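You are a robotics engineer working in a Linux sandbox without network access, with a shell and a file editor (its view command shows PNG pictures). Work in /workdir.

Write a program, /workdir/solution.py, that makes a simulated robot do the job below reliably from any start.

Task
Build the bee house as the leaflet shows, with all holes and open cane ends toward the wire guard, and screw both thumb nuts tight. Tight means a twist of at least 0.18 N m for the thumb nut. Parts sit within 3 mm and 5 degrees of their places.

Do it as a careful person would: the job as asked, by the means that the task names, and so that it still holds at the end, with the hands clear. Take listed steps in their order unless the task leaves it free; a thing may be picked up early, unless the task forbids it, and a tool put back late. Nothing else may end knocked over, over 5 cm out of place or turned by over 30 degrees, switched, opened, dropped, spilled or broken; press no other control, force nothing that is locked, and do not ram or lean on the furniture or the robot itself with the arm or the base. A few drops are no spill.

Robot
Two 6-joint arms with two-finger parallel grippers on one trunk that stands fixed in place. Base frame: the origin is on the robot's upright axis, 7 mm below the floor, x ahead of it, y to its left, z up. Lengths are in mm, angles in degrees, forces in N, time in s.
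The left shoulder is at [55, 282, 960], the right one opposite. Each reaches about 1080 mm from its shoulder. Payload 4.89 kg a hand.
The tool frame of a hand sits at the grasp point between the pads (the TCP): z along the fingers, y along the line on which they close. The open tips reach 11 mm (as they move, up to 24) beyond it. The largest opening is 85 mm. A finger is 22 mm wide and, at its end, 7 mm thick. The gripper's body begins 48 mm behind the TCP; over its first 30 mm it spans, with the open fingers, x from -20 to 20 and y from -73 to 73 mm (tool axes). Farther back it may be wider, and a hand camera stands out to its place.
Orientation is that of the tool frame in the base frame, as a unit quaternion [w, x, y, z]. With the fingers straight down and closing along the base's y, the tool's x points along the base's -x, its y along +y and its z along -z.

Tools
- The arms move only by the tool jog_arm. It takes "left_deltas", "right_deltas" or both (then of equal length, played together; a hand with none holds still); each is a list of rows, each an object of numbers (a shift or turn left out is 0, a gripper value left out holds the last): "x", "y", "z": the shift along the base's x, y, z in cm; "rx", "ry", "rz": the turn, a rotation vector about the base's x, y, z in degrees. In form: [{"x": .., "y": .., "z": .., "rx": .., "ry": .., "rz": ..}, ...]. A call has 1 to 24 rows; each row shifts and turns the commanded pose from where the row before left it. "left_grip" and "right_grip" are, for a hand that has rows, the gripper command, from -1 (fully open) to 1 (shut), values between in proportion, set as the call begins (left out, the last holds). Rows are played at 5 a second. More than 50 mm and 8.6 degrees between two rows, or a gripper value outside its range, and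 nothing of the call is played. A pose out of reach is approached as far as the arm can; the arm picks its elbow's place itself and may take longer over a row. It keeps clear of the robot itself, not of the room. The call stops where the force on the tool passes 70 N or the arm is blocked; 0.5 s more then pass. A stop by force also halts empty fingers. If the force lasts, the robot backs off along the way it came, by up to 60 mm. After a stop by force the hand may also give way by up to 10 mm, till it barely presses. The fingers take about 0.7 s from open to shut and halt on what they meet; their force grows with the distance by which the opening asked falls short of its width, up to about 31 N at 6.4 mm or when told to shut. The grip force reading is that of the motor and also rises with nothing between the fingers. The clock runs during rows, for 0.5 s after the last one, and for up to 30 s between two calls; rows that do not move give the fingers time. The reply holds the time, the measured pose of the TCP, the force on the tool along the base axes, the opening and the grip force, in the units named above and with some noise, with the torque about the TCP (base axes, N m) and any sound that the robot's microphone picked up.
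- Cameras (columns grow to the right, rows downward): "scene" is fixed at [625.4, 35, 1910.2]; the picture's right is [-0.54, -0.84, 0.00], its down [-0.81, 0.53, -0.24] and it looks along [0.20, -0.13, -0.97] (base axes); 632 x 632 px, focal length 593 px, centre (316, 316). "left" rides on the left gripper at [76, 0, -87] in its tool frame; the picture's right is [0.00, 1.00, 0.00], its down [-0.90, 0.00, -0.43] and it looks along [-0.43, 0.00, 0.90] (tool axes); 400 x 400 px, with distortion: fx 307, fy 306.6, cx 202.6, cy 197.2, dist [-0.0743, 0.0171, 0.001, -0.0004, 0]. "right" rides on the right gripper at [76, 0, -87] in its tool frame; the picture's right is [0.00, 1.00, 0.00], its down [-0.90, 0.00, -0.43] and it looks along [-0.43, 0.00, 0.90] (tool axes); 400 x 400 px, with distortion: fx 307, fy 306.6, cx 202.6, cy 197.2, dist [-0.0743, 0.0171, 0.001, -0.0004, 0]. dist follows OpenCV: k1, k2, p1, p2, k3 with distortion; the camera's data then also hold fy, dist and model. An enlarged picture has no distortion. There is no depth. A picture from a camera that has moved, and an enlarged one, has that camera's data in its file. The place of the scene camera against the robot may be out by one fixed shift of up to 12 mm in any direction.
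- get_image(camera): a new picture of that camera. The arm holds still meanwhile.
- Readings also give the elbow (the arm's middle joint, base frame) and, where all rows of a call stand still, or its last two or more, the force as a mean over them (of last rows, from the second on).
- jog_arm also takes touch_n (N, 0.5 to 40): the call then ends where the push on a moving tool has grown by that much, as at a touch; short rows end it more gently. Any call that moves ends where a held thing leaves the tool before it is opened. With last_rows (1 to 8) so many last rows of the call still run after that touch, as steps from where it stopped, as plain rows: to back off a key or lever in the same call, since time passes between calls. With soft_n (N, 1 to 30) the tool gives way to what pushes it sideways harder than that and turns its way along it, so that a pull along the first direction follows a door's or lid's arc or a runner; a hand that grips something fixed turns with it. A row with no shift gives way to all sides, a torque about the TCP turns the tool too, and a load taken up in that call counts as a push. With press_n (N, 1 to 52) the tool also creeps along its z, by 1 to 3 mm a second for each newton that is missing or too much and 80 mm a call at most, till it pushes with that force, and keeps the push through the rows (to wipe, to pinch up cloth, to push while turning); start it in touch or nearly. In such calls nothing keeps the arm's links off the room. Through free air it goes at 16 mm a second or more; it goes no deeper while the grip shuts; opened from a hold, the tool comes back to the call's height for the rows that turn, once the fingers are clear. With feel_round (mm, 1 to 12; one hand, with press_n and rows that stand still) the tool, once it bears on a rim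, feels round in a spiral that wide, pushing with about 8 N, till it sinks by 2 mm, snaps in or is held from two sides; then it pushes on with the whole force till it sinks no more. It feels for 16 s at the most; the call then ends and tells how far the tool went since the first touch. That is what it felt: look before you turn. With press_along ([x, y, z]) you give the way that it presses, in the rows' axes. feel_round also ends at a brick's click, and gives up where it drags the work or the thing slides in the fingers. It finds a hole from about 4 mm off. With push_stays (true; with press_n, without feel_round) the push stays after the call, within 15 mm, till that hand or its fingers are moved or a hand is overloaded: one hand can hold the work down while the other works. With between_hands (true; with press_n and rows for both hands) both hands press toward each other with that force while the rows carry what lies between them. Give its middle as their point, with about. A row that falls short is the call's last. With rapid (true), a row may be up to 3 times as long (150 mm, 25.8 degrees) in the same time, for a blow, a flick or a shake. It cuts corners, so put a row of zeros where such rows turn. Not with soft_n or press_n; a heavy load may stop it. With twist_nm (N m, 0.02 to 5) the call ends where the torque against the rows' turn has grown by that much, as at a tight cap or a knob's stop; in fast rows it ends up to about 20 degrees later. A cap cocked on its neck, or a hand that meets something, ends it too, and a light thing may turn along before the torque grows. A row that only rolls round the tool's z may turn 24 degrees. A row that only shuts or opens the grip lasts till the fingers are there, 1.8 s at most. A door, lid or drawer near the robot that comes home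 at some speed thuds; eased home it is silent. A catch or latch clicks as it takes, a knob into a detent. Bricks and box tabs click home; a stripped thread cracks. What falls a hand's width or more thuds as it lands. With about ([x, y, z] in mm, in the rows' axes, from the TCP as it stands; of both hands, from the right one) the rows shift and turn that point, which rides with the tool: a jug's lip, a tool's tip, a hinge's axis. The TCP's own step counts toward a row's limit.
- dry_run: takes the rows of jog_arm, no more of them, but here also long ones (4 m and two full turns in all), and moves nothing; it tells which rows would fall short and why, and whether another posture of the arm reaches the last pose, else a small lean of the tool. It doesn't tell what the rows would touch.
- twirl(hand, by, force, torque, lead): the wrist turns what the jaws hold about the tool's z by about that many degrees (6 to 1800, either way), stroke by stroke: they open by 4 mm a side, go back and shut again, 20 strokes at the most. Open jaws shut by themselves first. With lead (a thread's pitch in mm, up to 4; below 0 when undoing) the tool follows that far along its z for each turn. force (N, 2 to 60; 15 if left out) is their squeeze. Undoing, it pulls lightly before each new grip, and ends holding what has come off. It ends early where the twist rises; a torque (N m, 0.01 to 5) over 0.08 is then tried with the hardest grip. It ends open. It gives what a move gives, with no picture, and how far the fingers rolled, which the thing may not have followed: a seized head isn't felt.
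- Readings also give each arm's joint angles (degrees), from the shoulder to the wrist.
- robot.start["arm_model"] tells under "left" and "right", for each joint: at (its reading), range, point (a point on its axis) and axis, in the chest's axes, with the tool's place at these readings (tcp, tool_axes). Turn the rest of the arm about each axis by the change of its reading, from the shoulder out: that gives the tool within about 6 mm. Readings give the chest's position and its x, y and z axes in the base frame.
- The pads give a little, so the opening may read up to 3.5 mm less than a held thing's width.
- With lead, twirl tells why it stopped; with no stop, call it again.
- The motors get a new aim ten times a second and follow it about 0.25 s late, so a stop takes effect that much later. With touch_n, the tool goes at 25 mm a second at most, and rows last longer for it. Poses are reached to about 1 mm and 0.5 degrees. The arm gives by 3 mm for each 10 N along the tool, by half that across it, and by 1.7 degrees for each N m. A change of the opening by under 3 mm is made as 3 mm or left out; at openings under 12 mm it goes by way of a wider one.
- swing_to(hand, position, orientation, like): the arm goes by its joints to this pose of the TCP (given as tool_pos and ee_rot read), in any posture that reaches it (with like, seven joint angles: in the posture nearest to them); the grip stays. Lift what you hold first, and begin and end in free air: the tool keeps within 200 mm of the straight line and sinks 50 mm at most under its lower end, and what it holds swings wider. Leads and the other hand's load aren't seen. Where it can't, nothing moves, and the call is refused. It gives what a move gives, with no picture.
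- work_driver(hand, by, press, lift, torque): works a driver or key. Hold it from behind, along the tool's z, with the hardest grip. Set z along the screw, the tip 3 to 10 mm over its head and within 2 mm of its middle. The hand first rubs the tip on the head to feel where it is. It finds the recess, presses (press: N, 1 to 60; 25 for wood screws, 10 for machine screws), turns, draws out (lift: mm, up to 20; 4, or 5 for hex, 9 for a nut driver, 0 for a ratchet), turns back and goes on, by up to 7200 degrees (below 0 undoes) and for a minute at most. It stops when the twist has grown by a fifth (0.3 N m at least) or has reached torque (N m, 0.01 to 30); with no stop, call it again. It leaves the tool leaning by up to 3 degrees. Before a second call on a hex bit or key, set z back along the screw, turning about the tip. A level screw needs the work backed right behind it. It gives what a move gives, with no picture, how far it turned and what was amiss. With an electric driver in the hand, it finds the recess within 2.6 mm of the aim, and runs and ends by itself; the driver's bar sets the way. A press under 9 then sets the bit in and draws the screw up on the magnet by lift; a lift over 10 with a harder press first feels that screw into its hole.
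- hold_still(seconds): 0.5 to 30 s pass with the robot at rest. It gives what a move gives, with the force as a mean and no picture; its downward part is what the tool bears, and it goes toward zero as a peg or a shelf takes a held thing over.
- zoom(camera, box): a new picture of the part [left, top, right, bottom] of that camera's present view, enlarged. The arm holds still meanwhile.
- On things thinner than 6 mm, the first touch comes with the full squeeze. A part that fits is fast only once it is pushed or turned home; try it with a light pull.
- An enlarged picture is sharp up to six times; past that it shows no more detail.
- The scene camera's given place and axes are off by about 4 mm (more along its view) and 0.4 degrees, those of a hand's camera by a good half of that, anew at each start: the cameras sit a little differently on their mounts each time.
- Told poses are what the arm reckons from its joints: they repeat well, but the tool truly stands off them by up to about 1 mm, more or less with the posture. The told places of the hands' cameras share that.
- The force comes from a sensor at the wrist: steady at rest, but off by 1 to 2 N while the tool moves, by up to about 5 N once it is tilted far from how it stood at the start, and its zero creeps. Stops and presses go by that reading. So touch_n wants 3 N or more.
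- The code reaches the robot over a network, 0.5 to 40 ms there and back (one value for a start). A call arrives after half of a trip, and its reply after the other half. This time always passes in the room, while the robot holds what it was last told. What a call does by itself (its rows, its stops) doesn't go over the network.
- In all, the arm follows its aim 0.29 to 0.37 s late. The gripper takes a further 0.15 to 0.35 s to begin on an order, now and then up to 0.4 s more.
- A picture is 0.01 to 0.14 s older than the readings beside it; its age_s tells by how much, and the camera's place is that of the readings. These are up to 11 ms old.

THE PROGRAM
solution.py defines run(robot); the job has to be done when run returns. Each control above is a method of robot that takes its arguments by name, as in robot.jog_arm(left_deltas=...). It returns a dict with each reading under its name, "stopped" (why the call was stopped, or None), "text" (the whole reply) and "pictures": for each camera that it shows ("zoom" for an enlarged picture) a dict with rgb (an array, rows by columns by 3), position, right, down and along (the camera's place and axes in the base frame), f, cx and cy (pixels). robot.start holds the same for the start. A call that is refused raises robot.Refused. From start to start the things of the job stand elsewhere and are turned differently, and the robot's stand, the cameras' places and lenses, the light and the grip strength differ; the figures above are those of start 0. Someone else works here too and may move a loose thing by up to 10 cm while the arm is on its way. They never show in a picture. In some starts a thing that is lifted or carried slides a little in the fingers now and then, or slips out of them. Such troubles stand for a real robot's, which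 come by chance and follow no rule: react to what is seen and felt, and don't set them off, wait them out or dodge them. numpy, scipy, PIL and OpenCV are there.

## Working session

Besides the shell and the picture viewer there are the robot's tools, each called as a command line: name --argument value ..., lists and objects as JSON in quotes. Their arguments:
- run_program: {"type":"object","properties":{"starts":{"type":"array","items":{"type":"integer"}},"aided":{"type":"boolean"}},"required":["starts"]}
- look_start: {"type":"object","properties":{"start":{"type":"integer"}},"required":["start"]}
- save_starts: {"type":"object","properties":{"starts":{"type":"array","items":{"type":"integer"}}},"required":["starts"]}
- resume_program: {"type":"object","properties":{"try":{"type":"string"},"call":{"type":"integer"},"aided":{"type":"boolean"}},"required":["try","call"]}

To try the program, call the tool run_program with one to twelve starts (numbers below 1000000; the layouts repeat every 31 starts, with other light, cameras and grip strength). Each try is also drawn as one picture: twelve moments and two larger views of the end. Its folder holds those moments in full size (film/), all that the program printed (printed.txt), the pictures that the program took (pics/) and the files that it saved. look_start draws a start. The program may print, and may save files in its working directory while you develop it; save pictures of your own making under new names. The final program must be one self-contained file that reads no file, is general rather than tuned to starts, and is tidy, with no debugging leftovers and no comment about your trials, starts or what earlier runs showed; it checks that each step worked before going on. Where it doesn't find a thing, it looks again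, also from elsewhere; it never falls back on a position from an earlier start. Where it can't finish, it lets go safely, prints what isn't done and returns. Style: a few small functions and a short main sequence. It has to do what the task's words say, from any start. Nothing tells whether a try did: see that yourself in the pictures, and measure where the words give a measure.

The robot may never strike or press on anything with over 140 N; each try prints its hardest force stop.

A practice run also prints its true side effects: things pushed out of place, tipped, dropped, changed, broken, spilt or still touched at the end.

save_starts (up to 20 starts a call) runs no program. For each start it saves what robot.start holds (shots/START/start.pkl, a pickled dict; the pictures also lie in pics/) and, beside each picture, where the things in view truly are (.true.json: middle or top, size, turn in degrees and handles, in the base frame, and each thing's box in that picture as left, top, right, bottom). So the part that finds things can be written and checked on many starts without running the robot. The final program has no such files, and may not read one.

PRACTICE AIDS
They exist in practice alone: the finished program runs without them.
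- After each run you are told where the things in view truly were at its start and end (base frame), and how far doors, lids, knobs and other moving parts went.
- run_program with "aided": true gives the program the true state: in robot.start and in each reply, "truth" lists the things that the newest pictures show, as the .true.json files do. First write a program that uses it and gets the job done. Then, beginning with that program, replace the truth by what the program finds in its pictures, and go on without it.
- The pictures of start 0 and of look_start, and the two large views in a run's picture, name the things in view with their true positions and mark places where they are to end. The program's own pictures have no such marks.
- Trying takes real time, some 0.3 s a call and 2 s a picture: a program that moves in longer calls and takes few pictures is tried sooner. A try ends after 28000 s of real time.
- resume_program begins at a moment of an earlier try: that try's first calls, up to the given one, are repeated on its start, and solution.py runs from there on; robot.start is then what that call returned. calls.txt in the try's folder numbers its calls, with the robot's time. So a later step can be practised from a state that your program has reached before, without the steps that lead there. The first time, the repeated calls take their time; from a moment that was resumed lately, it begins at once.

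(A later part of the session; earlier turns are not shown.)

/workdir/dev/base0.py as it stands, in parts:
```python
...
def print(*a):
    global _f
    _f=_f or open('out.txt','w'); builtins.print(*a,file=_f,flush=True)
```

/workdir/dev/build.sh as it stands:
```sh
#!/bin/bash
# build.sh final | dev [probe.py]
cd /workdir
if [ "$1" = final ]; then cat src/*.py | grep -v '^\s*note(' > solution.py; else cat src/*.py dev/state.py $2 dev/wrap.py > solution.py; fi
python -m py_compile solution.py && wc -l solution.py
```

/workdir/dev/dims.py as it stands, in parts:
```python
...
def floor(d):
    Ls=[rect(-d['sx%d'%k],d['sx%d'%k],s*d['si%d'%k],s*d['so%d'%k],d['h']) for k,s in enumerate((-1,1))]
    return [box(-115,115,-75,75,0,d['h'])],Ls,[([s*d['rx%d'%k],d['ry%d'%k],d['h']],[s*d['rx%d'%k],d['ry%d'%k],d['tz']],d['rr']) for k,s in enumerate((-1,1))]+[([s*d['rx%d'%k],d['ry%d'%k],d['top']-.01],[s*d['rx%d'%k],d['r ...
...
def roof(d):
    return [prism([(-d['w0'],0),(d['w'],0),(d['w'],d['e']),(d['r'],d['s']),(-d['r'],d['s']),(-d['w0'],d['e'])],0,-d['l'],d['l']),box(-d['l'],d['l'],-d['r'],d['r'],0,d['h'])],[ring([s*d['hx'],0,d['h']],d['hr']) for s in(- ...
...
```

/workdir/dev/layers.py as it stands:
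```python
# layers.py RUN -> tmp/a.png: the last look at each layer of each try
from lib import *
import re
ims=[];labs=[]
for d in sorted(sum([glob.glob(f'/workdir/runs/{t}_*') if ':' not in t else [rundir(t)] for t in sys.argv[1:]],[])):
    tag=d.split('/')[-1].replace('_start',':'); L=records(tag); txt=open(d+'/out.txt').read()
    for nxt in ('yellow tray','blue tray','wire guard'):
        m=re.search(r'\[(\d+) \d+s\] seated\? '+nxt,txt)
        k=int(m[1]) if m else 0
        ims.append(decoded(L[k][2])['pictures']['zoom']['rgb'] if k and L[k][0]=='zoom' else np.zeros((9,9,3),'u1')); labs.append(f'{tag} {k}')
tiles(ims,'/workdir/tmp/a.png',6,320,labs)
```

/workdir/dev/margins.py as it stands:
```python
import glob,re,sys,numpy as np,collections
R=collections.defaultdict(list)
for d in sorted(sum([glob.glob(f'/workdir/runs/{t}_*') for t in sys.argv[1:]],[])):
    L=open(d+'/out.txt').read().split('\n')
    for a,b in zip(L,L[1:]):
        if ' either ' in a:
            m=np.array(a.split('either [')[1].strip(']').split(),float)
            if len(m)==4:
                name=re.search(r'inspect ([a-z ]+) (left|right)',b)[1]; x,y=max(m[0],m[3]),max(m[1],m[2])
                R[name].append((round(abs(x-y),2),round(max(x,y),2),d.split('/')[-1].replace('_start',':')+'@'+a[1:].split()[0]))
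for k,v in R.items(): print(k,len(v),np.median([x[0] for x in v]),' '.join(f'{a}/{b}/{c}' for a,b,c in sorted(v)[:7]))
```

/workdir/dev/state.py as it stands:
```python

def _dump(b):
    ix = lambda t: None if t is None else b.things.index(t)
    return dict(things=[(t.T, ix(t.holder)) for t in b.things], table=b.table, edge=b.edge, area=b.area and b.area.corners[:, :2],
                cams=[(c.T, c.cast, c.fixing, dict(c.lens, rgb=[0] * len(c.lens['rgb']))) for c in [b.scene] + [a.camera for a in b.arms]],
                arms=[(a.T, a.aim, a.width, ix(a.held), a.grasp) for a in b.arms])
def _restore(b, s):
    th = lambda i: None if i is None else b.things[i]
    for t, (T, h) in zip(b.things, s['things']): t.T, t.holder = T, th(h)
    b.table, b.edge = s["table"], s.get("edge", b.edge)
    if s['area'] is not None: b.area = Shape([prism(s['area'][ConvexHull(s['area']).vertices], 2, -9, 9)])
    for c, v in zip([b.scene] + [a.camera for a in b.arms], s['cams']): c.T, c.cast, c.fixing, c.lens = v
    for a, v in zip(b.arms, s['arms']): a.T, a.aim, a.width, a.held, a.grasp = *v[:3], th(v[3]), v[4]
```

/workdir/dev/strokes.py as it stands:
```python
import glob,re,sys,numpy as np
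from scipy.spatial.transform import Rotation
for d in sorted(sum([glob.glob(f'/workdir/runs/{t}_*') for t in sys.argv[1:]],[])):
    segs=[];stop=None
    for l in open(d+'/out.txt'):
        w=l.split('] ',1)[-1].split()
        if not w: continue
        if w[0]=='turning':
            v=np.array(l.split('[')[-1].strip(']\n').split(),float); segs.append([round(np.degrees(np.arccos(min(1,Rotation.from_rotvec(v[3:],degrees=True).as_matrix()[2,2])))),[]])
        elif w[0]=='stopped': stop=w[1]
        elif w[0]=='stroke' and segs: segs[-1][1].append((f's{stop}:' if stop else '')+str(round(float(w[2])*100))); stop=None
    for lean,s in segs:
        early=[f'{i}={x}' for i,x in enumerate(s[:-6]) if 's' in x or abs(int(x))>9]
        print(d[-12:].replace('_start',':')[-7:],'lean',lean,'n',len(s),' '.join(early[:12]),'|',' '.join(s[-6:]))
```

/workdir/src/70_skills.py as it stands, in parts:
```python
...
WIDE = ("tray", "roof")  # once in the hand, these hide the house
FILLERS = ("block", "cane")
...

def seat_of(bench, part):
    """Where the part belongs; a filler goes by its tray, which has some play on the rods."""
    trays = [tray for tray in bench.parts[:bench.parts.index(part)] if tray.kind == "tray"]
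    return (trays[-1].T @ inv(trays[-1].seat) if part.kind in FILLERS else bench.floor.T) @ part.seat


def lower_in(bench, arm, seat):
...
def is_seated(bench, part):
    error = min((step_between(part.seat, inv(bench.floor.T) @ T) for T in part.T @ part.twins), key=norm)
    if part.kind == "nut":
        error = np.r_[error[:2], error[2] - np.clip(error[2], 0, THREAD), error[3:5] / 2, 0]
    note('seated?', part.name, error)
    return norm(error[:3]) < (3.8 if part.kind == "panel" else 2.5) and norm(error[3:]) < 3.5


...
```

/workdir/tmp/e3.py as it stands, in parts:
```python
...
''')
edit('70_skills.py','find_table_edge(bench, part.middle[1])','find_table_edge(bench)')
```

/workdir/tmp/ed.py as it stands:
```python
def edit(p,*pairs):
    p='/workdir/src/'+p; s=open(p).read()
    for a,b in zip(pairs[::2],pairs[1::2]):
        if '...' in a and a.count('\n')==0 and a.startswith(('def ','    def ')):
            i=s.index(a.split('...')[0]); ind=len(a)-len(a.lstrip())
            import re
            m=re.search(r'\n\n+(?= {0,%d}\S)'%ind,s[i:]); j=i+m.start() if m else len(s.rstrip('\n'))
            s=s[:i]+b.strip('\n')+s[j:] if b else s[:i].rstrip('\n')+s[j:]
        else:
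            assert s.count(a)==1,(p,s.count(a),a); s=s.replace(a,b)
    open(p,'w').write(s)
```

View /workdir/tmp/a.png

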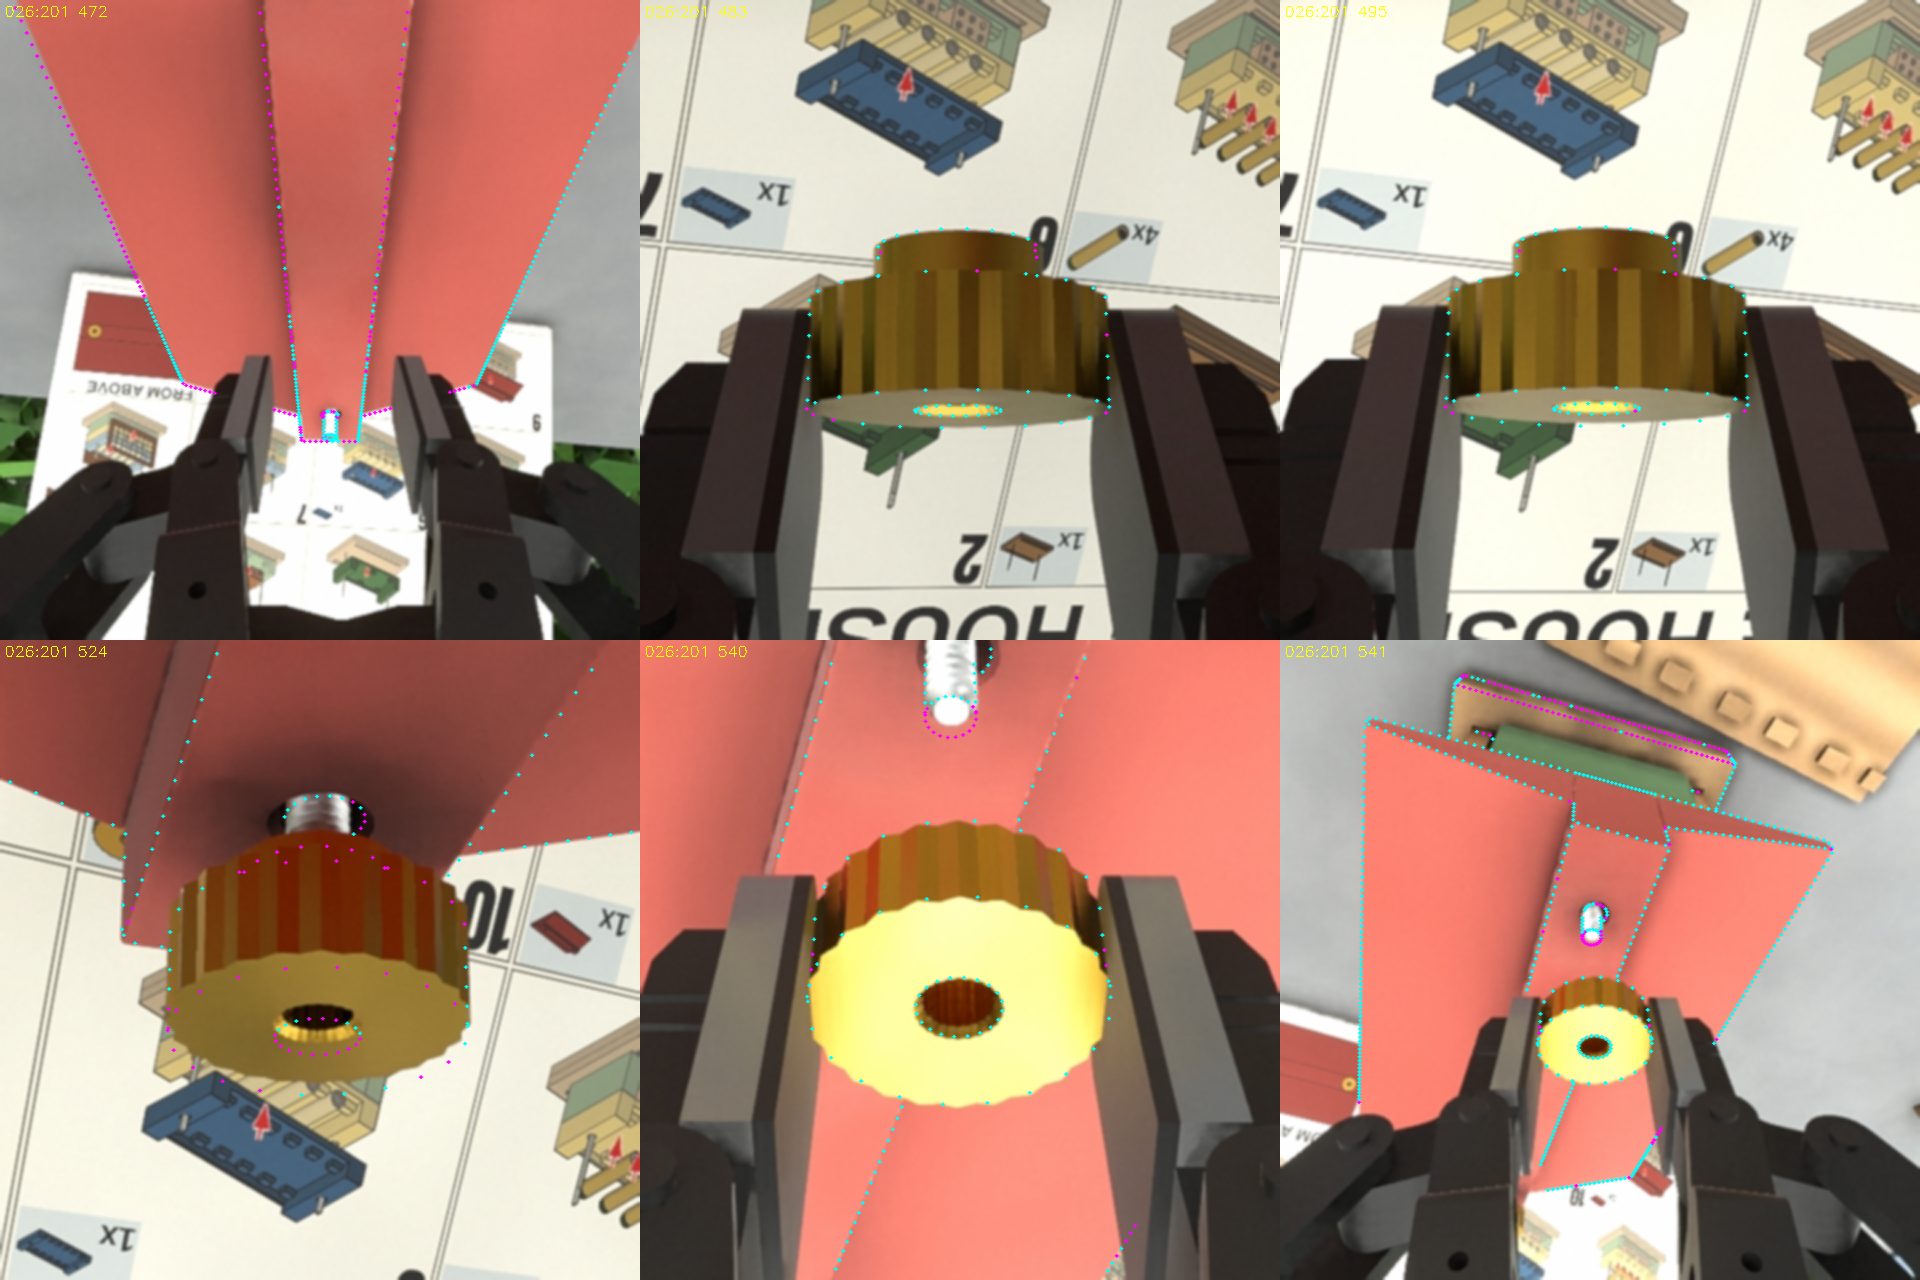

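```bash
cd /workdir && cat > dev/blocked.py <<'EOF'
import glob,re,sys,collections
R=collections.defaultdict(list)
for d in sorted(sum([glob.glob(f'/workdir/runs/{t}_*') for t in sys.argv[1:]],[])):
    n=0;name=None
    for l in open(d+'/out.txt'):
        m=re.search(r'BLOCKED ([a-z ]+) ',l)
        if m: n+=1; name=m[1]
        elif n and ('seated?' in l or 'TROUBLE' in l): R[name].append(f"{n}{'!' if 'TROUBLE' in l else ''}"+(f"({d.split('/')[-1].replace('_start',':')})" if n>2 else '')); n=0
for k,v in R.items(): print(k,*v)
EOF
python dev/blocked.py 019 023 026
cd tmp && cat > e6.py <<'EOF'
from ed import edit
edit('70_skills.py','def seat_of(...','''
def seat_of(bench, part):
    """Where the part belongs; a filler goes by its tray, and a nut by the roof."""
    bases = [base for base in bench.parts[:bench.parts.index(part)] if base.kind in WIDE and part.kind in (*FILLERS, "nut")]
    return (bases[-1].T @ inv(bases[-1].seat) if bases else bench.floor.T) @ part.seat
''','error = np.r_[error[:2], error[2]','error = np.r_[error[:2] / 2, error[2]')
EOF
python e6.py
```

```text
thick cane 1 1 1 1
roof 5(019:70) 1 4(023:79) 1
drilled block 1 1 3(026:203) 1
thin cane 1 3(023:72) 1!
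thumb nut 1 1 2 6(026:201) 6(026:201)
back panel 1 2 2 1
wire guard 1 1
green tray 1
yellow tray 3!(026:204) 3(026:204) 1
```

```bash
cd /workdir && dev/build.sh dev && rm -rf tmp/src_027 && cp -r src tmp/src_027 && python -m pyflakes solution.py 2>/dev/null | head; df -h /workdir | tail -1
```

```text
1880 solution.py
/dev/vda        252G  6.2G   76G   8% /
```

run_program --starts '[212,213,214,215,216,217,218,219,220,221,222,223]'

```text
start 212: the program ran to its end; ended at 1688 s after 774 calls; force stops 0; side effects: none; picture: runs/027_start212/film.png
truly, at the start (base frame, mm): bee house floor middle [933.0, -228.0, 821.0], turned 121.0 degrees; nest tray middle [873.0, 53.0, 754.0], turned -92.0 degrees; drilled block middle [664.0, -538.0, 749.0], turned 155.0 degrees; drilled block middle [670.0, -692.0, 749.0], turned -73.0 degrees; nest tray middle [1013.0, 32.0, 747.0], turned -102.0 degrees; thick bamboo cane middle [740.0, -153.0, 747.0], turned -103.0 degrees; thick bamboo cane middle [726.0, -218.0, 747.0], turned -103.0 degrees; thick bamboo cane middle [712.0, -282.0, 747.0], turned 77.0 degrees; thick bamboo cane middle [696.0, -350.0, 747.0], turned -103.0 degrees; nest tray middle [749.0, 69.0, 745.0], turned -97.0 degrees; thin bamboo cane middle [747.0, -124.0, 745.0], turned -103.0 degrees; thin bamboo cane middle [732.0, -188.0, 745.0], turned 77.0 degrees; thin bamboo cane middle [718.0, -253.0, 745.0], turned -103.0 degrees; thin bamboo cane middle [704.0, -317.0, 745.0], turned -103.0 degrees; thin bamboo cane middle [689.0, -382.0, 745.0], turned -103.0 degrees; back panel middle [929.0, 278.0, 794.0], turned -28.0 degrees
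truly, at the end (base frame, mm): bee house floor middle [922.0, -208.0, 821.0], turned 120.0 degrees; nest tray middle [922.0, -209.0, 778.0], turned -60.0 degrees; nest tray middle [922.0, -208.0, 815.0], turned -60.0 degrees; nest tray middle [922.0, -209.0, 843.0], turned -60.0 degrees; back panel middle [973.0, -179.0, 800.0], turned -60.0 degrees; wire guard middle [872.0, -237.0, 800.0], turned -60.0 degrees; bee house roof middle [922.0, -209.0, 876.0], turned 120.0 degrees; thumb nut middle [877.0, -129.0, 905.0], turned 54.0 degrees; thumb nut middle [968.0, -287.0, 905.0], turned -91.0 degrees; cane board middle [718.0, -252.0, 738.0], turned -103.0 degrees
The bee house is built and both thumb nuts are tight.
real 3394 s, cpu 150 s, calls 774

start 213: the program ran to its end; ended at 2005 s after 859 calls; force stops 0; side effects: none; picture: runs/027_start213/film.png
truly, at the start (base frame, mm): bee house floor middle [871.0, -154.0, 827.0], turned 178.0 degrees; nest tray middle [812.0, 121.0, 761.0], turned -96.0 degrees; drilled block middle [620.0, -370.0, 756.0], turned -88.0 degrees; drilled block middle [601.0, -492.0, 756.0], turned -23.0 degrees; nest tray middle [951.0, 59.0, 754.0], turned -95.0 degrees; thick bamboo cane middle [666.0, -50.0, 753.0], turned -100.0 degrees; thick bamboo cane middle [654.0, -115.0, 753.0], turned -100.0 degrees; thick bamboo cane middle [642.0, -180.0, 753.0], turned 80.0 degrees; thick bamboo cane middle [630.0, -248.0, 753.0], turned -100.0 degrees; nest tray middle [686.0, 157.0, 751.0], turned -93.0 degrees; thin bamboo cane middle [672.0, -20.0, 751.0], turned -100.0 degrees; thin bamboo cane middle [660.0, -85.0, 751.0], turned 80.0 degrees; thin bamboo cane middle [648.0, -150.0, 751.0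], turned -100.0 degrees; thin bamboo cane middle [636.0, -215.0, 751.0], turned -100.0 degrees; thin bamboo cane middle [624.0, -280.0, 751.0], turned -100.0 degrees; back panel middle [900.0, 314.0, 800.0], turned 4.0 degrees
truly, at the end (base frame, mm): bee house floor middle [870.0, -153.0, 827.0], turned 178.0 degrees; nest tray middle [869.0, -153.0, 785.0], turned 178.0 degrees; nest tray middle [869.0, -153.0, 822.0], turned 178.0 degrees; thick bamboo cane middle [817.0, -152.0, 824.0], turned 178.0 degrees; nest tray middle [869.0, -154.0, 849.0], turned 178.0 degrees; thin bamboo cane middle [811.0, -152.0, 851.0], turned 178.0 degrees; back panel middle [868.0, -211.0, 806.0], turned -2.0 degrees; wire guard middle [871.0, -95.0, 806.0], turned -2.0 degrees; bee house roof middle [870.0, -154.0, 882.0], turned 179.0 degrees; thumb nut middle [779.0, -151.0, 911.0], turned -143.0 degrees; thumb nut middle [960.0, -156.0, 911.0], turned -7.0 degrees; cane board middle [648.0, -151.0, 744.0], turned -100.0 degrees
At the drilled block: the drilled block is not where it was.
At the drilled block: the drilled block does not sit right.
At the yellow tray: something slipped out of the left hand.
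At the thumb nut: something slipped out of the right hand.
The bee house is built and both thumb nuts are tight.
real 3861 s, cpu 216 s, calls 859

start 214: the program ran to its end; ended at 1802 s after 801 calls; force stops 0; side effects: none; picture: runs/027_start214/film.png
truly, at the start (base frame, mm): bee house floor middle [896.0, -123.0, 832.0], turned -96.0 degrees; nest tray middle [877.0, 136.0, 766.0], turned -90.0 degrees; drilled block middle [722.0, -406.0, 761.0], turned -77.0 degrees; drilled block middle [778.0, -502.0, 761.0], turned -84.0 degrees; nest tray middle [1033.0, 134.0, 759.0], turned -90.0 degrees; thick bamboo cane middle [738.0, -64.0, 759.0], turned -97.0 degrees; thick bamboo cane middle [730.0, -130.0, 759.0], turned -97.0 degrees; thick bamboo cane middle [722.0, -195.0, 759.0], turned 83.0 degrees; thick bamboo cane middle [714.0, -264.0, 759.0], turned -97.0 degrees; nest tray middle [729.0, 123.0, 756.0], turned -89.0 degrees; thin bamboo cane middle [741.0, -34.0, 756.0], turned -97.0 degrees; thin bamboo cane middle [734.0, -100.0, 756.0], turned 83.0 degrees; thin bamboo cane middle [726.0, -165.0, 756.0], turned -97.0 degrees; thin bamboo cane middle [718.0, -231.0, 756.0], turned -97.0 degrees; thin bamboo cane middle [710.0, -296.0, 756.0], turned -97.0 degrees; back panel middle [846.0, 355.0, 805.0], turned -24.0 degrees
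truly, at the end (base frame, mm): bee house floor middle [895.0, -123.0, 832.0], turned -96.0 degrees; nest tray middle [894.0, -123.0, 790.0], turned -96.0 degrees; nest tray middle [894.0, -123.0, 827.0], turned -96.0 degrees; thick bamboo cane middle [892.0, -141.0, 829.0], turned -96.0 degrees; thick bamboo cane middle [896.0, -106.0, 828.0], turned -96.0 degrees; nest tray middle [894.0, -124.0, 854.0], turned -96.0 degrees; thin bamboo cane middle [891.0, -154.0, 856.0], turned -96.0 degrees; thin bamboo cane middle [889.0, -182.0, 856.0], turned -96.0 degrees; back panel middle [953.0, -128.0, 811.0], turned 84.0 degrees; wire guard middle [837.0, -117.0, 811.0], turned -96.0 degrees; bee house roof middle [894.0, -124.0, 888.0], turned -96.0 degrees; thumb nut middle [886.0, -214.0, 916.0], turned 46.0 degrees; thumb nut middle [904.0, -33.0, 916.0], turned -13.0 degrees
At the green tray: the green tray is not where it was.
At the green tray: there is no way to bring the green tray within reach.
The bee house is built and both thumb nuts are tight.
real 3630 s, cpu 144 s, calls 801

start 215: the program ran to its end; ended at 1826 s after 841 calls; force stops 0; side effects: none; picture: runs/027_start215/film.png
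truly, at the start (base frame, mm): bee house floor middle [912.0, -111.0, 832.0], turned 95.0 degrees; nest tray middle [860.0, 127.0, 765.0], turned -88.0 degrees; drilled block middle [806.0, -540.0, 760.0], turned 177.0 degrees; drilled block middle [802.0, -391.0, 760.0], turned -17.0 degrees; nest tray middle [990.0, 130.0, 758.0], turned -91.0 degrees; thick bamboo cane middle [756.0, -63.0, 758.0], turned -97.0 degrees; thick bamboo cane middle [747.0, -129.0, 758.0], turned -97.0 degrees; thick bamboo cane middle [739.0, -194.0, 758.0], turned 83.0 degrees; thick bamboo cane middle [730.0, -263.0, 758.0], turned -97.0 degrees; nest tray middle [734.0, 150.0, 756.0], turned -88.0 degrees; thin bamboo cane middle [760.0, -33.0, 756.0], turned -97.0 degrees; thin bamboo cane middle [751.0, -99.0, 756.0], turned 83.0 degrees; thin bamboo cane middle [743.0, -164.0, 756.0], turned -97.0 degrees; thin bamboo cane middle [734.0, -230.0, 756.0], turned -97.0 degrees; thin bamboo cane middle [726.0, -295.0, 756.0], turned -97.0 degrees; back panel middle [982.0, 358.0, 805.0], turned -32.0 degrees
truly, at the end (base frame, mm): bee house floor middle [877.0, -130.0, 832.0], turned 83.0 degrees; nest tray middle [876.0, -130.0, 789.0], turned -97.0 degrees; nest tray middle [877.0, -130.0, 826.0], turned -97.0 degrees; thick bamboo cane middle [874.0, -147.0, 828.0], turned -97.0 degrees; nest tray middle [876.0, -130.0, 854.0], turned -97.0 degrees; thin bamboo cane middle [873.0, -160.0, 856.0], turned -97.0 degrees; back panel middle [934.0, -138.0, 811.0], turned 83.0 degrees; wire guard middle [819.0, -123.0, 811.0], turned -96.0 degrees; bee house roof middle [877.0, -130.0, 887.0], turned -97.0 degrees; thumb nut middle [866.0, -221.0, 916.0], turned 180.0 degrees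; thumb nut middle [887.0, -40.0, 916.0], turned 2.0 degrees
At the back panel: the floor is not where it was.
The bee house is built and both thumb nuts are tight.
real 3481 s, cpu 188 s, calls 841

start 216: the program ran to its end; ended at 1878 s after 819 calls; force stops 0; side effects: none; picture: runs/027_start216/film.png
truly, at the start (base frame, mm): bee house floor middle [886.0, -284.0, 831.0], turned -180.0 degrees; nest tray middle [864.0, 38.0, 764.0], turned -98.0 degrees; drilled block middle [633.0, -410.0, 759.0], turned 84.0 degrees; drilled block middle [609.0, -547.0, 759.0], turned -71.0 degrees; nest tray middle [1015.0, 30.0, 757.0], turned -109.0 degrees; thick bamboo cane middle [681.0, -96.0, 757.0], turned -96.0 degrees; thick bamboo cane middle [674.0, -161.0, 757.0], turned -96.0 degrees; thick bamboo cane middle [668.0, -227.0, 757.0], turned 84.0 degrees; thick bamboo cane middle [660.0, -296.0, 757.0], turned -96.0 degrees; nest tray middle [726.0, 91.0, 755.0], turned 89.0 degrees; thin bamboo cane middle [684.0, -65.0, 755.0], turned -96.0 degrees; thin bamboo cane middle [678.0, -131.0, 755.0], turned 84.0 degrees; thin bamboo cane middle [671.0, -197.0, 755.0], turned -96.0 degrees; thin bamboo cane middle [664.0, -262.0, 755.0], turned -96.0 degrees; thin bamboo cane middle [657.0, -328.0, 755.0], turned -96.0 degrees; back panel middle [1009.0, 251.0, 803.0], turned -26.0 degrees
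truly, at the end (base frame, mm): bee house floor middle [884.0, -283.0, 831.0], turned 179.0 degrees; nest tray middle [884.0, -282.0, 788.0], turned 179.0 degrees; nest tray middle [884.0, -282.0, 825.0], turned 179.0 degrees; thick bamboo cane middle [868.0, -282.0, 827.0], turned 179.0 degrees; thick bamboo cane middle [902.0, -283.0, 827.0], turned 179.0 degrees; nest tray middle [883.0, -284.0, 852.0], turned 180.0 degrees; thin bamboo cane middle [854.0, -284.0, 855.0], turned 180.0 degrees; thin bamboo cane middle [825.0, -285.0, 855.0], turned 179.0 degrees; back panel middle [884.0, -341.0, 809.0], turned -1.0 degrees; wire guard middle [885.0, -225.0, 809.0], turned -1.0 degrees; bee house roof middle [883.0, -283.0, 886.0], turned 180.0 degrees; thumb nut middle [975.0, -284.0, 914.0], turned -134.0 degrees; thumb nut middle [793.0, -282.0, 914.0], turned -161.0 degrees; cane board middle [671.0, -196.0, 748.0], turned -96.0 degrees
At the thin cane: the thin cane has shifted too far in the fingers.
At the thin cane: something slipped out of the right hand.
The bee house is built and both thumb nuts are tight.
real 3647 s, cpu 184 s, calls 819

start 217: the program ran to its end; ended at 1899 s after 843 calls; force stops 0; side effects: none; picture: runs/027_start217/film.png
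truly, at the start (base frame, mm): bee house floor middle [912.0, -150.0, 829.0], turned 90.0 degrees; nest tray middle [867.0, 122.0, 762.0], turned -86.0 degrees; drilled block middle [727.0, -415.0, 757.0], turned -97.0 degrees; drilled block middle [700.0, -532.0, 757.0], turned -97.0 degrees; nest tray middle [1042.0, 167.0, 755.0], turned 1.0 degrees; thick bamboo cane middle [725.0, -81.0, 755.0], turned -86.0 degrees; thick bamboo cane middle [729.0, -147.0, 755.0], turned -86.0 degrees; thick bamboo cane middle [733.0, -213.0, 755.0], turned 94.0 degrees; thick bamboo cane middle [737.0, -282.0, 755.0], turned -86.0 degrees; nest tray middle [735.0, 101.0, 753.0], turned -84.0 degrees; thin bamboo cane middle [723.0, -51.0, 753.0], turned -86.0 degrees; thin bamboo cane middle [727.0, -117.0, 753.0], turned 94.0 degrees; thin bamboo cane middle [731.0, -183.0, 753.0], turned -86.0 degrees; thin bamboo cane middle [735.0, -249.0, 753.0], turned -86.0 degrees; thin bamboo cane middle [739.0, -315.0, 753.0], turned -86.0 degrees; back panel middle [953.0, 354.0, 801.0], turned 27.0 degrees
truly, at the end (base frame, mm): bee house floor middle [901.0, -129.0, 829.0], turned 113.0 degrees; nest tray middle [900.0, -130.0, 786.0], turned -66.0 degrees; nest tray middle [900.0, -130.0, 823.0], turned -66.0 degrees; thick bamboo cane middle [907.0, -145.0, 825.0], turned -66.0 degrees; thick bamboo cane middle [894.0, -114.0, 825.0], turned -67.0 degrees; nest tray middle [900.0, -130.0, 850.0], turned -66.0 degrees; thin bamboo cane middle [911.0, -157.0, 853.0], turned -66.0 degrees; thin bamboo cane middle [924.0, -183.0, 853.0], turned -66.0 degrees; back panel middle [954.0, -105.0, 807.0], turned -67.0 degrees; wire guard middle [848.0, -153.0, 807.0], turned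 -66.0 degrees; bee house roof middle [900.0, -129.0, 884.0], turned 114.0 degrees; thumb nut middle [937.0, -213.0, 912.0], turned -68.0 degrees; thumb nut middle [865.0, -46.0, 912.0], turned -105.0 degrees
At the drilled block: the drilled block is not where it was.
The bee house is built and both thumb nuts are tight.
real 3781 s, cpu 171 s, calls 843

start 218: the program ran to its end; ended at 1822 s after 800 calls; force stops 0; side effects: none; picture: runs/027_start218/film.png
truly, at the start (base frame, mm): bee house floor middle [908.0, -198.0, 825.0], turned 6.0 degrees; nest tray middle [825.0, 41.0, 759.0], turned -94.0 degrees; drilled block middle [665.0, -461.0, 754.0], turned -173.0 degrees; drilled block middle [871.0, -658.0, 754.0], turned -141.0 degrees; nest tray middle [977.0, 79.0, 752.0], turned -94.0 degrees; thick bamboo cane middle [699.0, -134.0, 752.0], turned -93.0 degrees; thick bamboo cane middle [695.0, -200.0, 752.0], turned -93.0 degrees; thick bamboo cane middle [691.0, -266.0, 752.0], turned 87.0 degrees; thick bamboo cane middle [687.0, -335.0, 752.0], turned -93.0 degrees; nest tray middle [690.0, 41.0, 749.0], turned -86.0 degrees; thin bamboo cane middle [701.0, -104.0, 749.0], turned -93.0 degrees; thin bamboo cane middle [697.0, -170.0, 749.0], turned 87.0 degrees; thin bamboo cane middle [693.0, -236.0, 749.0], turned -93.0 degrees; thin bamboo cane middle [689.0, -302.0, 749.0], turned -93.0 degrees; thin bamboo cane middle [685.0, -368.0, 749.0], turned -93.0 degrees; back panel middle [786.0, 253.0, 798.0], turned -9.0 degrees
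truly, at the end (base frame, mm): bee house floor middle [884.0, -178.0, 825.0], turned -18.0 degrees; nest tray middle [884.0, -178.0, 783.0], turned -18.0 degrees; nest tray middle [885.0, -179.0, 820.0], turned -18.0 degrees; thick bamboo cane middle [901.0, -184.0, 822.0], turned -18.0 degrees; nest tray middle [884.0, -178.0, 847.0], turned -18.0 degrees; thin bamboo cane middle [911.0, -188.0, 849.0], turned -18.0 degrees; back panel middle [902.0, -123.0, 804.0], turned -18.0 degrees; wire guard middle [866.0, -232.0, 804.0], turned -18.0 degrees; bee house roof middle [884.0, -177.0, 881.0], turned 162.0 degrees; thumb nut middle [971.0, -206.0, 909.0], turned -7.0 degrees; thumb nut middle [798.0, -149.0, 909.0], turned -165.0 degrees; cane board middle [693.0, -237.0, 742.0], turned -93.0 degrees
The bee house is built and both thumb nuts are tight.
real 3495 s, cpu 142 s, calls 800

start 219: the program ran to its end; ended at 1992 s after 868 calls; force stops 0; side effects: none; picture: runs/027_start219/film.png
truly, at the start (base frame, mm): bee house floor middle [881.0, -168.0, 822.0], turned -95.0 degrees; nest tray middle [834.0, 157.0, 756.0], turned -97.0 degrees; drilled block middle [674.0, -352.0, 751.0], turned 98.0 degrees; drilled block middle [674.0, -459.0, 751.0], turned -70.0 degrees; nest tray middle [977.0, 156.0, 749.0], turned -93.0 degrees; thick bamboo cane middle [718.0, -35.0, 748.0], turned -90.0 degrees; thick bamboo cane middle [718.0, -101.0, 748.0], turned -90.0 degrees; thick bamboo cane middle [718.0, -167.0, 748.0], turned 90.0 degrees; thick bamboo cane middle [719.0, -237.0, 748.0], turned -90.0 degrees; nest tray middle [697.0, 148.0, 746.0], turned -92.0 degrees; thin bamboo cane middle [718.0, -5.0, 746.0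], turned -90.0 degrees; thin bamboo cane middle [718.0, -71.0, 746.0], turned 90.0 degrees; thin bamboo cane middle [718.0, -137.0, 746.0], turned -90.0 degrees; thin bamboo cane middle [719.0, -203.0, 746.0], turned -90.0 degrees; thin bamboo cane middle [719.0, -269.0, 746.0], turned -90.0 degrees; back panel middle [835.0, 370.0, 795.0], turned 5.0 degrees
truly, at the end (base frame, mm): bee house floor middle [880.0, -165.0, 822.0], turned -95.0 degrees; nest tray middle [879.0, -164.0, 780.0], turned -95.0 degrees; nest tray middle [879.0, -164.0, 817.0], turned -95.0 degrees; thick bamboo cane middle [877.0, -182.0, 819.0], turned -95.0 degrees; thick bamboo cane middle [881.0, -147.0, 819.0], turned -95.0 degrees; thick bamboo cane middle [876.0, -217.0, 819.0], turned -95.0 degrees; nest tray middle [879.0, -164.0, 844.0], turned -95.0 degrees; thin bamboo cane middle [876.0, -193.0, 846.0], turned -95.0 degrees; thin bamboo cane middle [875.0, -223.0, 846.0], turned -95.0 degrees; thin bamboo cane middle [879.0, -165.0, 846.0], turned -95.0 degrees; back panel middle [938.0, -170.0, 801.0], turned 85.0 degrees; wire guard middle [822.0, -159.0, 801.0], turned -95.0 degrees; bee house roof middle [879.0, -164.0, 877.0], turned -95.0 degrees; thumb nut middle [871.0, -256.0, 906.0], turned -170.0 degrees; thumb nut middle [888.0, -74.0, 906.0], turned -61.0 degrees
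At the green tray: something slipped out of the right hand.
At the drilled block: something slipped out of the right hand.
At the yellow tray: something slipped out of the left hand.
At the roof: something slipped out of the right hand.
The bee house is built and both thumb nuts are tight.
real 3735 s, cpu 214 s, calls 868

start 220: the program ran to its end; ended at 1811 s after 830 calls; force stops 0; side effects: none; picture: runs/027_start220/film.png
truly, at the start (base frame, mm): bee house floor middle [883.0, 127.0, 821.0], turned -177.0 degrees; nest tray middle [757.0, 327.0, 755.0], turned -74.0 degrees; drilled block middle [725.0, -173.0, 750.0], turned -85.0 degrees; drilled block middle [750.0, -313.0, 750.0], turned -119.0 degrees; nest tray middle [911.0, 370.0, 748.0], turned -75.0 degrees; thick bamboo cane middle [675.0, 124.0, 748.0], turned -81.0 degrees; thick bamboo cane middle [686.0, 58.0, 748.0], turned -81.0 degrees; thick bamboo cane middle [696.0, -7.0, 748.0], turned 99.0 degrees; thick bamboo cane middle [707.0, -75.0, 748.0], turned -81.0 degrees; nest tray middle [632.0, 297.0, 745.0], turned -78.0 degrees; thin bamboo cane middle [671.0, 154.0, 745.0], turned -81.0 degrees; thin bamboo cane middle [681.0, 88.0, 745.0], turned 99.0 degrees; thin bamboo cane middle [691.0, 23.0, 745.0], turned -81.0 degrees; thin bamboo cane middle [702.0, -42.0, 745.0], turned -81.0 degrees; thin bamboo cane middle [712.0, -107.0, 745.0], turned -81.0 degrees; back panel middle [776.0, 572.0, 794.0], turned 1.0 degrees
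truly, at the end (base frame, mm): bee house floor middle [880.0, 130.0, 821.0], turned -178.0 degrees; nest tray middle [881.0, 130.0, 779.0], turned -178.0 degrees; nest tray middle [881.0, 131.0, 816.0], turned -178.0 degrees; thick bamboo cane middle [933.0, 132.0, 818.0], turned -178.0 degrees; nest tray middle [879.0, 130.0, 843.0], turned -178.0 degrees; thin bamboo cane middle [938.0, 133.0, 845.0], turned -178.0 degrees; back panel middle [882.0, 72.0, 800.0], turned 2.0 degrees; wire guard middle [878.0, 187.0, 800.0], turned 2.0 degrees; bee house roof middle [880.0, 130.0, 877.0], turned -177.0 degrees; thumb nut middle [790.0, 126.0, 905.0], turned -141.0 degrees; thumb nut middle [971.0, 133.0, 905.0], turned -46.0 degrees; panel stand middle [777.0, 550.0, 743.0], turned -89.0 degrees
The bee house is built and both thumb nuts are tight.
real 3577 s, cpu 170 s, calls 830

start 221: the program ran to its end; ended at 2041 s after 864 calls; force stops 0; side effects: none; picture: runs/027_start221/film.png
truly, at the start (base frame, mm): bee house floor middle [942.0, -41.0, 831.0], turned -106.0 degrees; nest tray middle [815.0, 242.0, 765.0], turned -79.0 degrees; drilled block middle [847.0, -290.0, 760.0], turned -79.0 degrees; drilled block middle [828.0, -385.0, 760.0], turned -90.0 degrees; nest tray middle [940.0, 291.0, 758.0], turned -69.0 degrees; thick bamboo cane middle [726.0, 32.0, 757.0], turned -79.0 degrees; thick bamboo cane middle [739.0, -32.0, 757.0], turned -79.0 degrees; thick bamboo cane middle [751.0, -97.0, 757.0], turned 101.0 degrees; thick bamboo cane middle [764.0, -165.0, 757.0], turned -79.0 degrees; nest tray middle [668.0, 210.0, 755.0], turned -77.0 degrees; thin bamboo cane middle [721.0, 62.0, 755.0], turned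 -79.0 degrees; thin bamboo cane middle [733.0, -3.0, 755.0], turned 101.0 degrees; thin bamboo cane middle [746.0, -67.0, 755.0], turned -79.0 degrees; thin bamboo cane middle [758.0, -132.0, 755.0], turned -79.0 degrees; thin bamboo cane middle [771.0, -197.0, 755.0], turned -79.0 degrees; back panel middle [681.0, 429.0, 804.0], turned 0.0 degrees
truly, at the end (base frame, mm): bee house floor middle [897.0, -40.0, 831.0], turned -83.0 degrees; nest tray middle [897.0, -40.0, 789.0], turned -83.0 degrees; nest tray middle [896.0, -41.0, 826.0], turned -83.0 degrees; nest tray middle [897.0, -41.0, 853.0], turned -83.0 degrees; back panel middle [955.0, -33.0, 810.0], turned -83.0 degrees; wire guard middle [839.0, -48.0, 810.0], turned -83.0 degrees; bee house roof middle [896.0, -40.0, 886.0], turned -83.0 degrees; thumb nut middle [885.0, 50.0, 915.0], turned 66.0 degrees; thumb nut middle [909.0, -131.0, 915.0], turned -75.0 degrees; panel stand middle [681.0, 407.0, 753.0], turned -90.0 degrees
At the yellow tray: something slipped out of the left hand.
The bee house is built and both thumb nuts are tight.
real 3855 s, cpu 313 s, calls 864

start 222: the program ran to its end; ended at 1901 s after 889 calls; force stops 0; side effects: none; picture: runs/027_start222/film.png
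truly, at the start (base frame, mm): bee house floor middle [895.0, -198.0, 835.0], turned -81.0 degrees; nest tray middle [823.0, 44.0, 768.0], turned -85.0 degrees; drilled block middle [723.0, -451.0, 763.0], turned -71.0 degrees; drilled block middle [726.0, -564.0, 763.0], turned 18.0 degrees; nest tray middle [977.0, 80.0, 761.0], turned -100.0 degrees; thick bamboo cane middle [686.0, -122.0, 761.0], turned -83.0 degrees; thick bamboo cane middle [694.0, -187.0, 761.0], turned -83.0 degrees; thick bamboo cane middle [702.0, -253.0, 761.0], turned 97.0 degrees; thick bamboo cane middle [710.0, -322.0, 761.0], turned -83.0 degrees; nest tray middle [686.0, 78.0, 759.0], turned -87.0 degrees; thin bamboo cane middle [682.0, -92.0, 759.0], turned -83.0 degrees; thin bamboo cane middle [690.0, -157.0, 759.0], turned 97.0 degrees; thin bamboo cane middle [698.0, -223.0, 759.0], turned -83.0 degrees; thin bamboo cane middle [706.0, -288.0, 759.0], turned -83.0 degrees; thin bamboo cane middle [714.0, -354.0, 759.0], turned -83.0 degrees; back panel middle [970.0, 275.0, 807.0], turned 7.0 degrees
truly, at the end (base frame, mm): bee house floor middle [873.0, -199.0, 835.0], turned -58.0 degrees; nest tray middle [872.0, -199.0, 792.0], turned -58.0 degrees; nest tray middle [872.0, -200.0, 829.0], turned -58.0 degrees; thick bamboo cane middle [881.0, -214.0, 831.0], turned -58.0 degrees; nest tray middle [872.0, -199.0, 856.0], turned -58.0 degrees; thin bamboo cane middle [887.0, -223.0, 859.0], turned -58.0 degrees; back panel middle [922.0, -167.0, 813.0], turned -58.0 degrees; wire guard middle [823.0, -230.0, 813.0], turned -58.0 degrees; bee house roof middle [872.0, -199.0, 890.0], turned 122.0 degrees; thumb nut middle [921.0, -276.0, 918.0], turned -103.0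 degrees; thumb nut middle [824.0, -122.0, 918.0], turned -128.0 degrees; cane board middle [698.0, -223.0, 752.0], turned -83.0 degrees
The bee house is built and both thumb nuts are tight.
real 3909 s, cpu 141 s, calls 889

start 223: the program ran to its end; ended at 1698 s after 789 calls; force stops 0; side effects: none; picture: runs/027_start223/film.png
truly, at the start (base frame, mm): bee house floor middle [841.0, -300.0, 826.0], turned 88.0 degrees; nest tray middle [831.0, 30.0, 760.0], turned -100.0 degrees; drilled block middle [606.0, -431.0, 755.0], turned 83.0 degrees; drilled block middle [595.0, -547.0, 755.0], turned 101.0 degrees; nest tray middle [991.0, 15.0, 753.0], turned -90.0 degrees; thick bamboo cane middle [662.0, -122.0, 753.0], turned -97.0 degrees; thick bamboo cane middle [653.0, -188.0, 753.0], turned -97.0 degrees; thick bamboo cane middle [645.0, -253.0, 753.0], turned 83.0 degrees; thick bamboo cane middle [637.0, -322.0, 753.0], turned -97.0 degrees; nest tray middle [705.0, 43.0, 750.0], turned -100.0 degrees; thin bamboo cane middle [665.0, -92.0, 750.0], turned -97.0 degrees; thin bamboo cane middle [657.0, -158.0, 750.0], turned 83.0 degrees; thin bamboo cane middle [649.0, -223.0, 750.0], turned -97.0 degrees; thin bamboo cane middle [641.0, -289.0, 750.0], turned -97.0 degrees; thin bamboo cane middle [633.0, -354.0, 750.0], turned -97.0 degrees; back panel middle [911.0, 247.0, 799.0], turned -26.0 degrees
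truly, at the end (base frame, mm): bee house floor middle [841.0, -300.0, 826.0], turned 88.0 degrees; nest tray middle [840.0, -300.0, 784.0], turned -92.0 degrees; nest tray middle [841.0, -301.0, 821.0], turned -92.0 degrees; thick bamboo cane middle [840.0, -318.0, 822.0], turned -92.0 degrees; thick bamboo cane middle [841.0, -283.0, 823.0], turned -92.0 degrees; nest tray middle [841.0, -300.0, 848.0], turned -92.0 degrees; thin bamboo cane middle [840.0, -329.0, 850.0], turned -92.0 degrees; thin bamboo cane middle [839.0, -359.0, 850.0], turned -92.0 degrees; back panel middle [899.0, -302.0, 805.0], turned 88.0 degrees; wire guard middle [782.0, -299.0, 805.0], turned -92.0 degrees; bee house roof middle [841.0, -300.0, 882.0], turned 88.0 degrees; thumb nut middle [838.0, -391.0, 910.0], turned 37.0 degrees; thumb nut middle [843.0, -209.0, 910.0], turned -155.0 degrees; cane board middle [649.0, -222.0, 743.0], turned -97.0 degrees
The bee house is built and both thumb nuts are tight.
real 3353 s, cpu 140 s, calls 789
```

```bash
cd /workdir/dev && diff -rq ../src ../tmp/src_027; python layers.py 027; python strokes.py 027; python blocked.py 027; python margins.py 027; grep -h "level?" ../runs/027_*/out.txt | awk '{print $NF}' | sort -n | tr '\n' ' '
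```

```text
027:212 lean 12 n 33  | 2 1 14 s18:20 s4:12 s36:15
027:212 lean 12 n 33  | 3 4 11 s13:34 s31:21 s30:18
027:212 lean 12 n 3  | s35:10 s36:17 s35:17
027:212 lean 24 n 4  | s13:15 s13:18 s35:1 s13:18
027:213 lean 24 n 34  | -1 10 s17:2 s17:18 s12:18 s10:18
027:213 lean 0 n 33  | 0 1 8 s10:11 s25:18 s25:16
027:213 lean 24 n 5  | s9:16 s35:8 s35:8 s35:11 s35:11
027:213 lean 0 n 3  | s35:14 s35:12 s36:16
027:214 lean 24 n 33  | 0 2 10 s20:25 s26:42 s36:9
027:214 lean 0 n 33  | 3 2 10 s14:37 s31:36 s21:29
027:214 lean 24 n 3  | s29:36 s24:30 s23:27
027:214 lean 12 n 3  | s35:40 s34:44 s34:41
027:215 lean 24 n 33  | 0 3 11 s7:38 s24:18 s24:17
027:215 lean 0 n 33  | 2 0 14 s10:33 s27:21 s23:21
027:215 lean 12 n 3  | s36:13 s35:15 s36:15
027:215 lean 0 n 3  | s22:19 s22:20 s22:18
027:216 lean 24 n 33  | 1 -3 12 s13:18 s35:19 s34:20
027:216 lean 0 n 33  | 4 4 15 s6:38 s23:24 s20:23
027:216 lean 24 n 3  | s17:21 s16:23 s15:19
027:216 lean 0 n 3  | s19:22 s19:21 s19:19
027:217 lean 12 n 33  | 3 3 13 s20:27 s34:35 s34:40
027:217 lean 12 n 33  | 1 2 10 s10:40 s26:53 s36:16
027:217 lean 12 n 3  | s35:38 s35:33 s35:36
027:217 lean 12 n 3  | s36:20 s36:21 s36:23
027:218 lean 0 n 33  | 2 3 15 s17:35 s35:30 s34:28
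027:218 lean 24 n 33  | 0 0 14 s16:19 s22:41 s36:12
027:218 lean 0 n 3  | s33:25 s33:26 s32:26
027:218 lean 24 n 3  | s36:18 s36:13 s36:14
027:219 lean 12 n 33  | 3 3 11 s23:21 s27:48 s36:16
027:219 lean 0 n 34  | 3 9 s7:8 s35:29 s35:44 s30:31
027:219 lean 12 n 3  | s37:38 s34:38 s33:36
027:219 lean 0 n 3  | s36:19 s36:16 s36:10
027:220 lean 24 n 33  | 3 4 9 s19:12 s22:33 s35:9
027:220 lean 0 n 33  | 3 4 16 s16:31 s35:18 s36:20
027:220 lean 24 n 3  | s26:22 s26:22 s25:26
027:220 lean 0 n 3  | s21:23 s21:23 s20:21
027:221 lean 12 n 33  | 4 2 11 s-3:32 s16:20 s16:23
027:221 lean 12 n 33  | 4 2 10 s11:32 s26:23 s24:22
027:221 lean 12 n 4  | s30:7 s28:24 s28:20 s27:19
027:221 lean 12 n 3  | s24:19 s23:21 s22:21
027:222 lean 0 n 33  | 2 1 13 s15:34 s31:41 s23:26
027:222 lean 12 n 33  | 4 2 9 s14:38 s30:42 s36:21
027:222 lean 0 n 3  | s35:25 s35:28 s35:27
027:222 lean 12 n 17 0=s19:27 1=s16:24 2=s35:8 3=s35:5 4=s35:5 5=s35:4 6=s35:0 7=s36:4 8=s35:5 9=s35:3 10=s35:4 | s36:2 s35:3 s36:2 s35:3 s35:1 s35:12
027:223 lean 0 n 33  | 1 0 12 s11:43 s30:27 s27:28
027:223 lean 0 n 33  | 0 3 6 s15:45 s33:38 s26:25
027:223 lean 0 n 3  | s28:29 s27:25 s27:31
027:223 lean 0 n 3  | s36:20 s36:21 s36:22
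wire guard 1 1
thin cane 1!
back panel 2 1 2
roof 3(027:219) 1
thumb nut 1 7(027:220)
thick cane 1 1
blue tray 31 0.19 0.1/0.84/027:218@13 0.12/0.86/027:215@13 0.13/0.84/027:216@13 0.14/0.83/027:218@56 0.16/0.81/027:214@30 0.16/0.83/027:221@29 0.16/0.87/027:216@58
drilled block 31 0.19 0.0/0.0/027:217@122 0.0/0.01/027:213@96 0.01/0.08/027:221@40 0.1/0.93/027:219@118 0.14/0.84/027:215@43 0.14/0.88/027:218@37 0.14/0.91/027:213@102
thumb nut 25 0.4 0.27/0.67/027:221@36 0.34/0.72/027:223@40 0.36/0.75/027:214@38 0.38/0.78/027:221@38 0.38/0.8/027:219@38 0.38/0.82/027:213@36 0.38/0.82/027:220@37
cane rack 12 0.13 0.12/0.65/027:218@47 0.12/0.66/027:216@49 0.12/0.68/027:212@49 0.12/0.69/027:221@48 0.13/0.66/027:217@48 0.13/0.68/027:214@48 0.13/0.68/027:215@47
yellow tray 15 0.11 0.06/0.84/027:220@59 0.08/0.87/027:217@58 0.09/0.8/027:218@58 0.09/0.81/027:223@53 0.09/0.86/027:212@56 0.1/0.9/027:221@58 0.1/0.93/027:221@158
green tray 15 0.21 0.07/0.84/027:218@54 0.07/0.85/027:215@54 0.17/0.63/027:214@78 0.17/0.85/027:214@90 0.17/0.87/027:219@82 0.19/0.82/027:221@56 0.2/0.83/027:216@56
panel stand 12 0.295 0.15/0.78/027:218@60 0.2/0.83/027:213@59 0.21/0.86/027:217@60 0.25/0.89/027:216@60 0.26/0.86/027:214@61 0.29/0.9/027:219@60 0.3/0.78/027:215@60
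thin cane 2 0.21 0.21/0.86/027:216@317 0.21/0.86/027:216@335
-3.1 -0.7 -0.5 -0.4 -0.4 -0.4 -0.4 -0.4 -0.3 -0.3 -0.3 -0.3 -0.3 -0.3 -0.3 -0.2 -0.2 -0.2 -0.2 -0.2 -0.2 -0.2 -0.2 -0.2 -0.2 -0.2 -0.2 -0.2 -0.2 -0.2 -0.2 -0.2 -0.1 -0.1 -0.1 -0.1 -0.1 -0.1 -0.1 -0.1 -0.1 -0.1 -0.1 -0.1 -0.1 -0.1 -0.1 -0.1 -0.1 -0.1 -0.1 -0.1 -0.1 -0.0 -0.0 -0.0 -0.0 -0.0 -0.0 -0.0 -0.0 -0.0 -0.0 -0.0 -0.0 -0.0 -0.0 -0.0 0.0 0.0 0.0 0.0 0.0 0.0 0.0 0.0 0.0 0.0 0.0 0.0 0.1 0.1 0.1 0.1 0.1 0.1 0.1 0.1 0.1 0.1 0.1 0.1 0.1 0.1 0.2 0.2 0.2 0.2 0.2 0.2 0.2 0.2 0.2 0.2 0.2 0.2 0.2 0.2 0.2 0.3 0.3 0.3 0.3 0.3 0.3 0.3 0.3 0.4 0.4 0.4 0.4 0.4 0.5 0.5 0.5 0.5 0.6 0.6 0.8 0.9 0.9 1.0 1.0 22.5 
```

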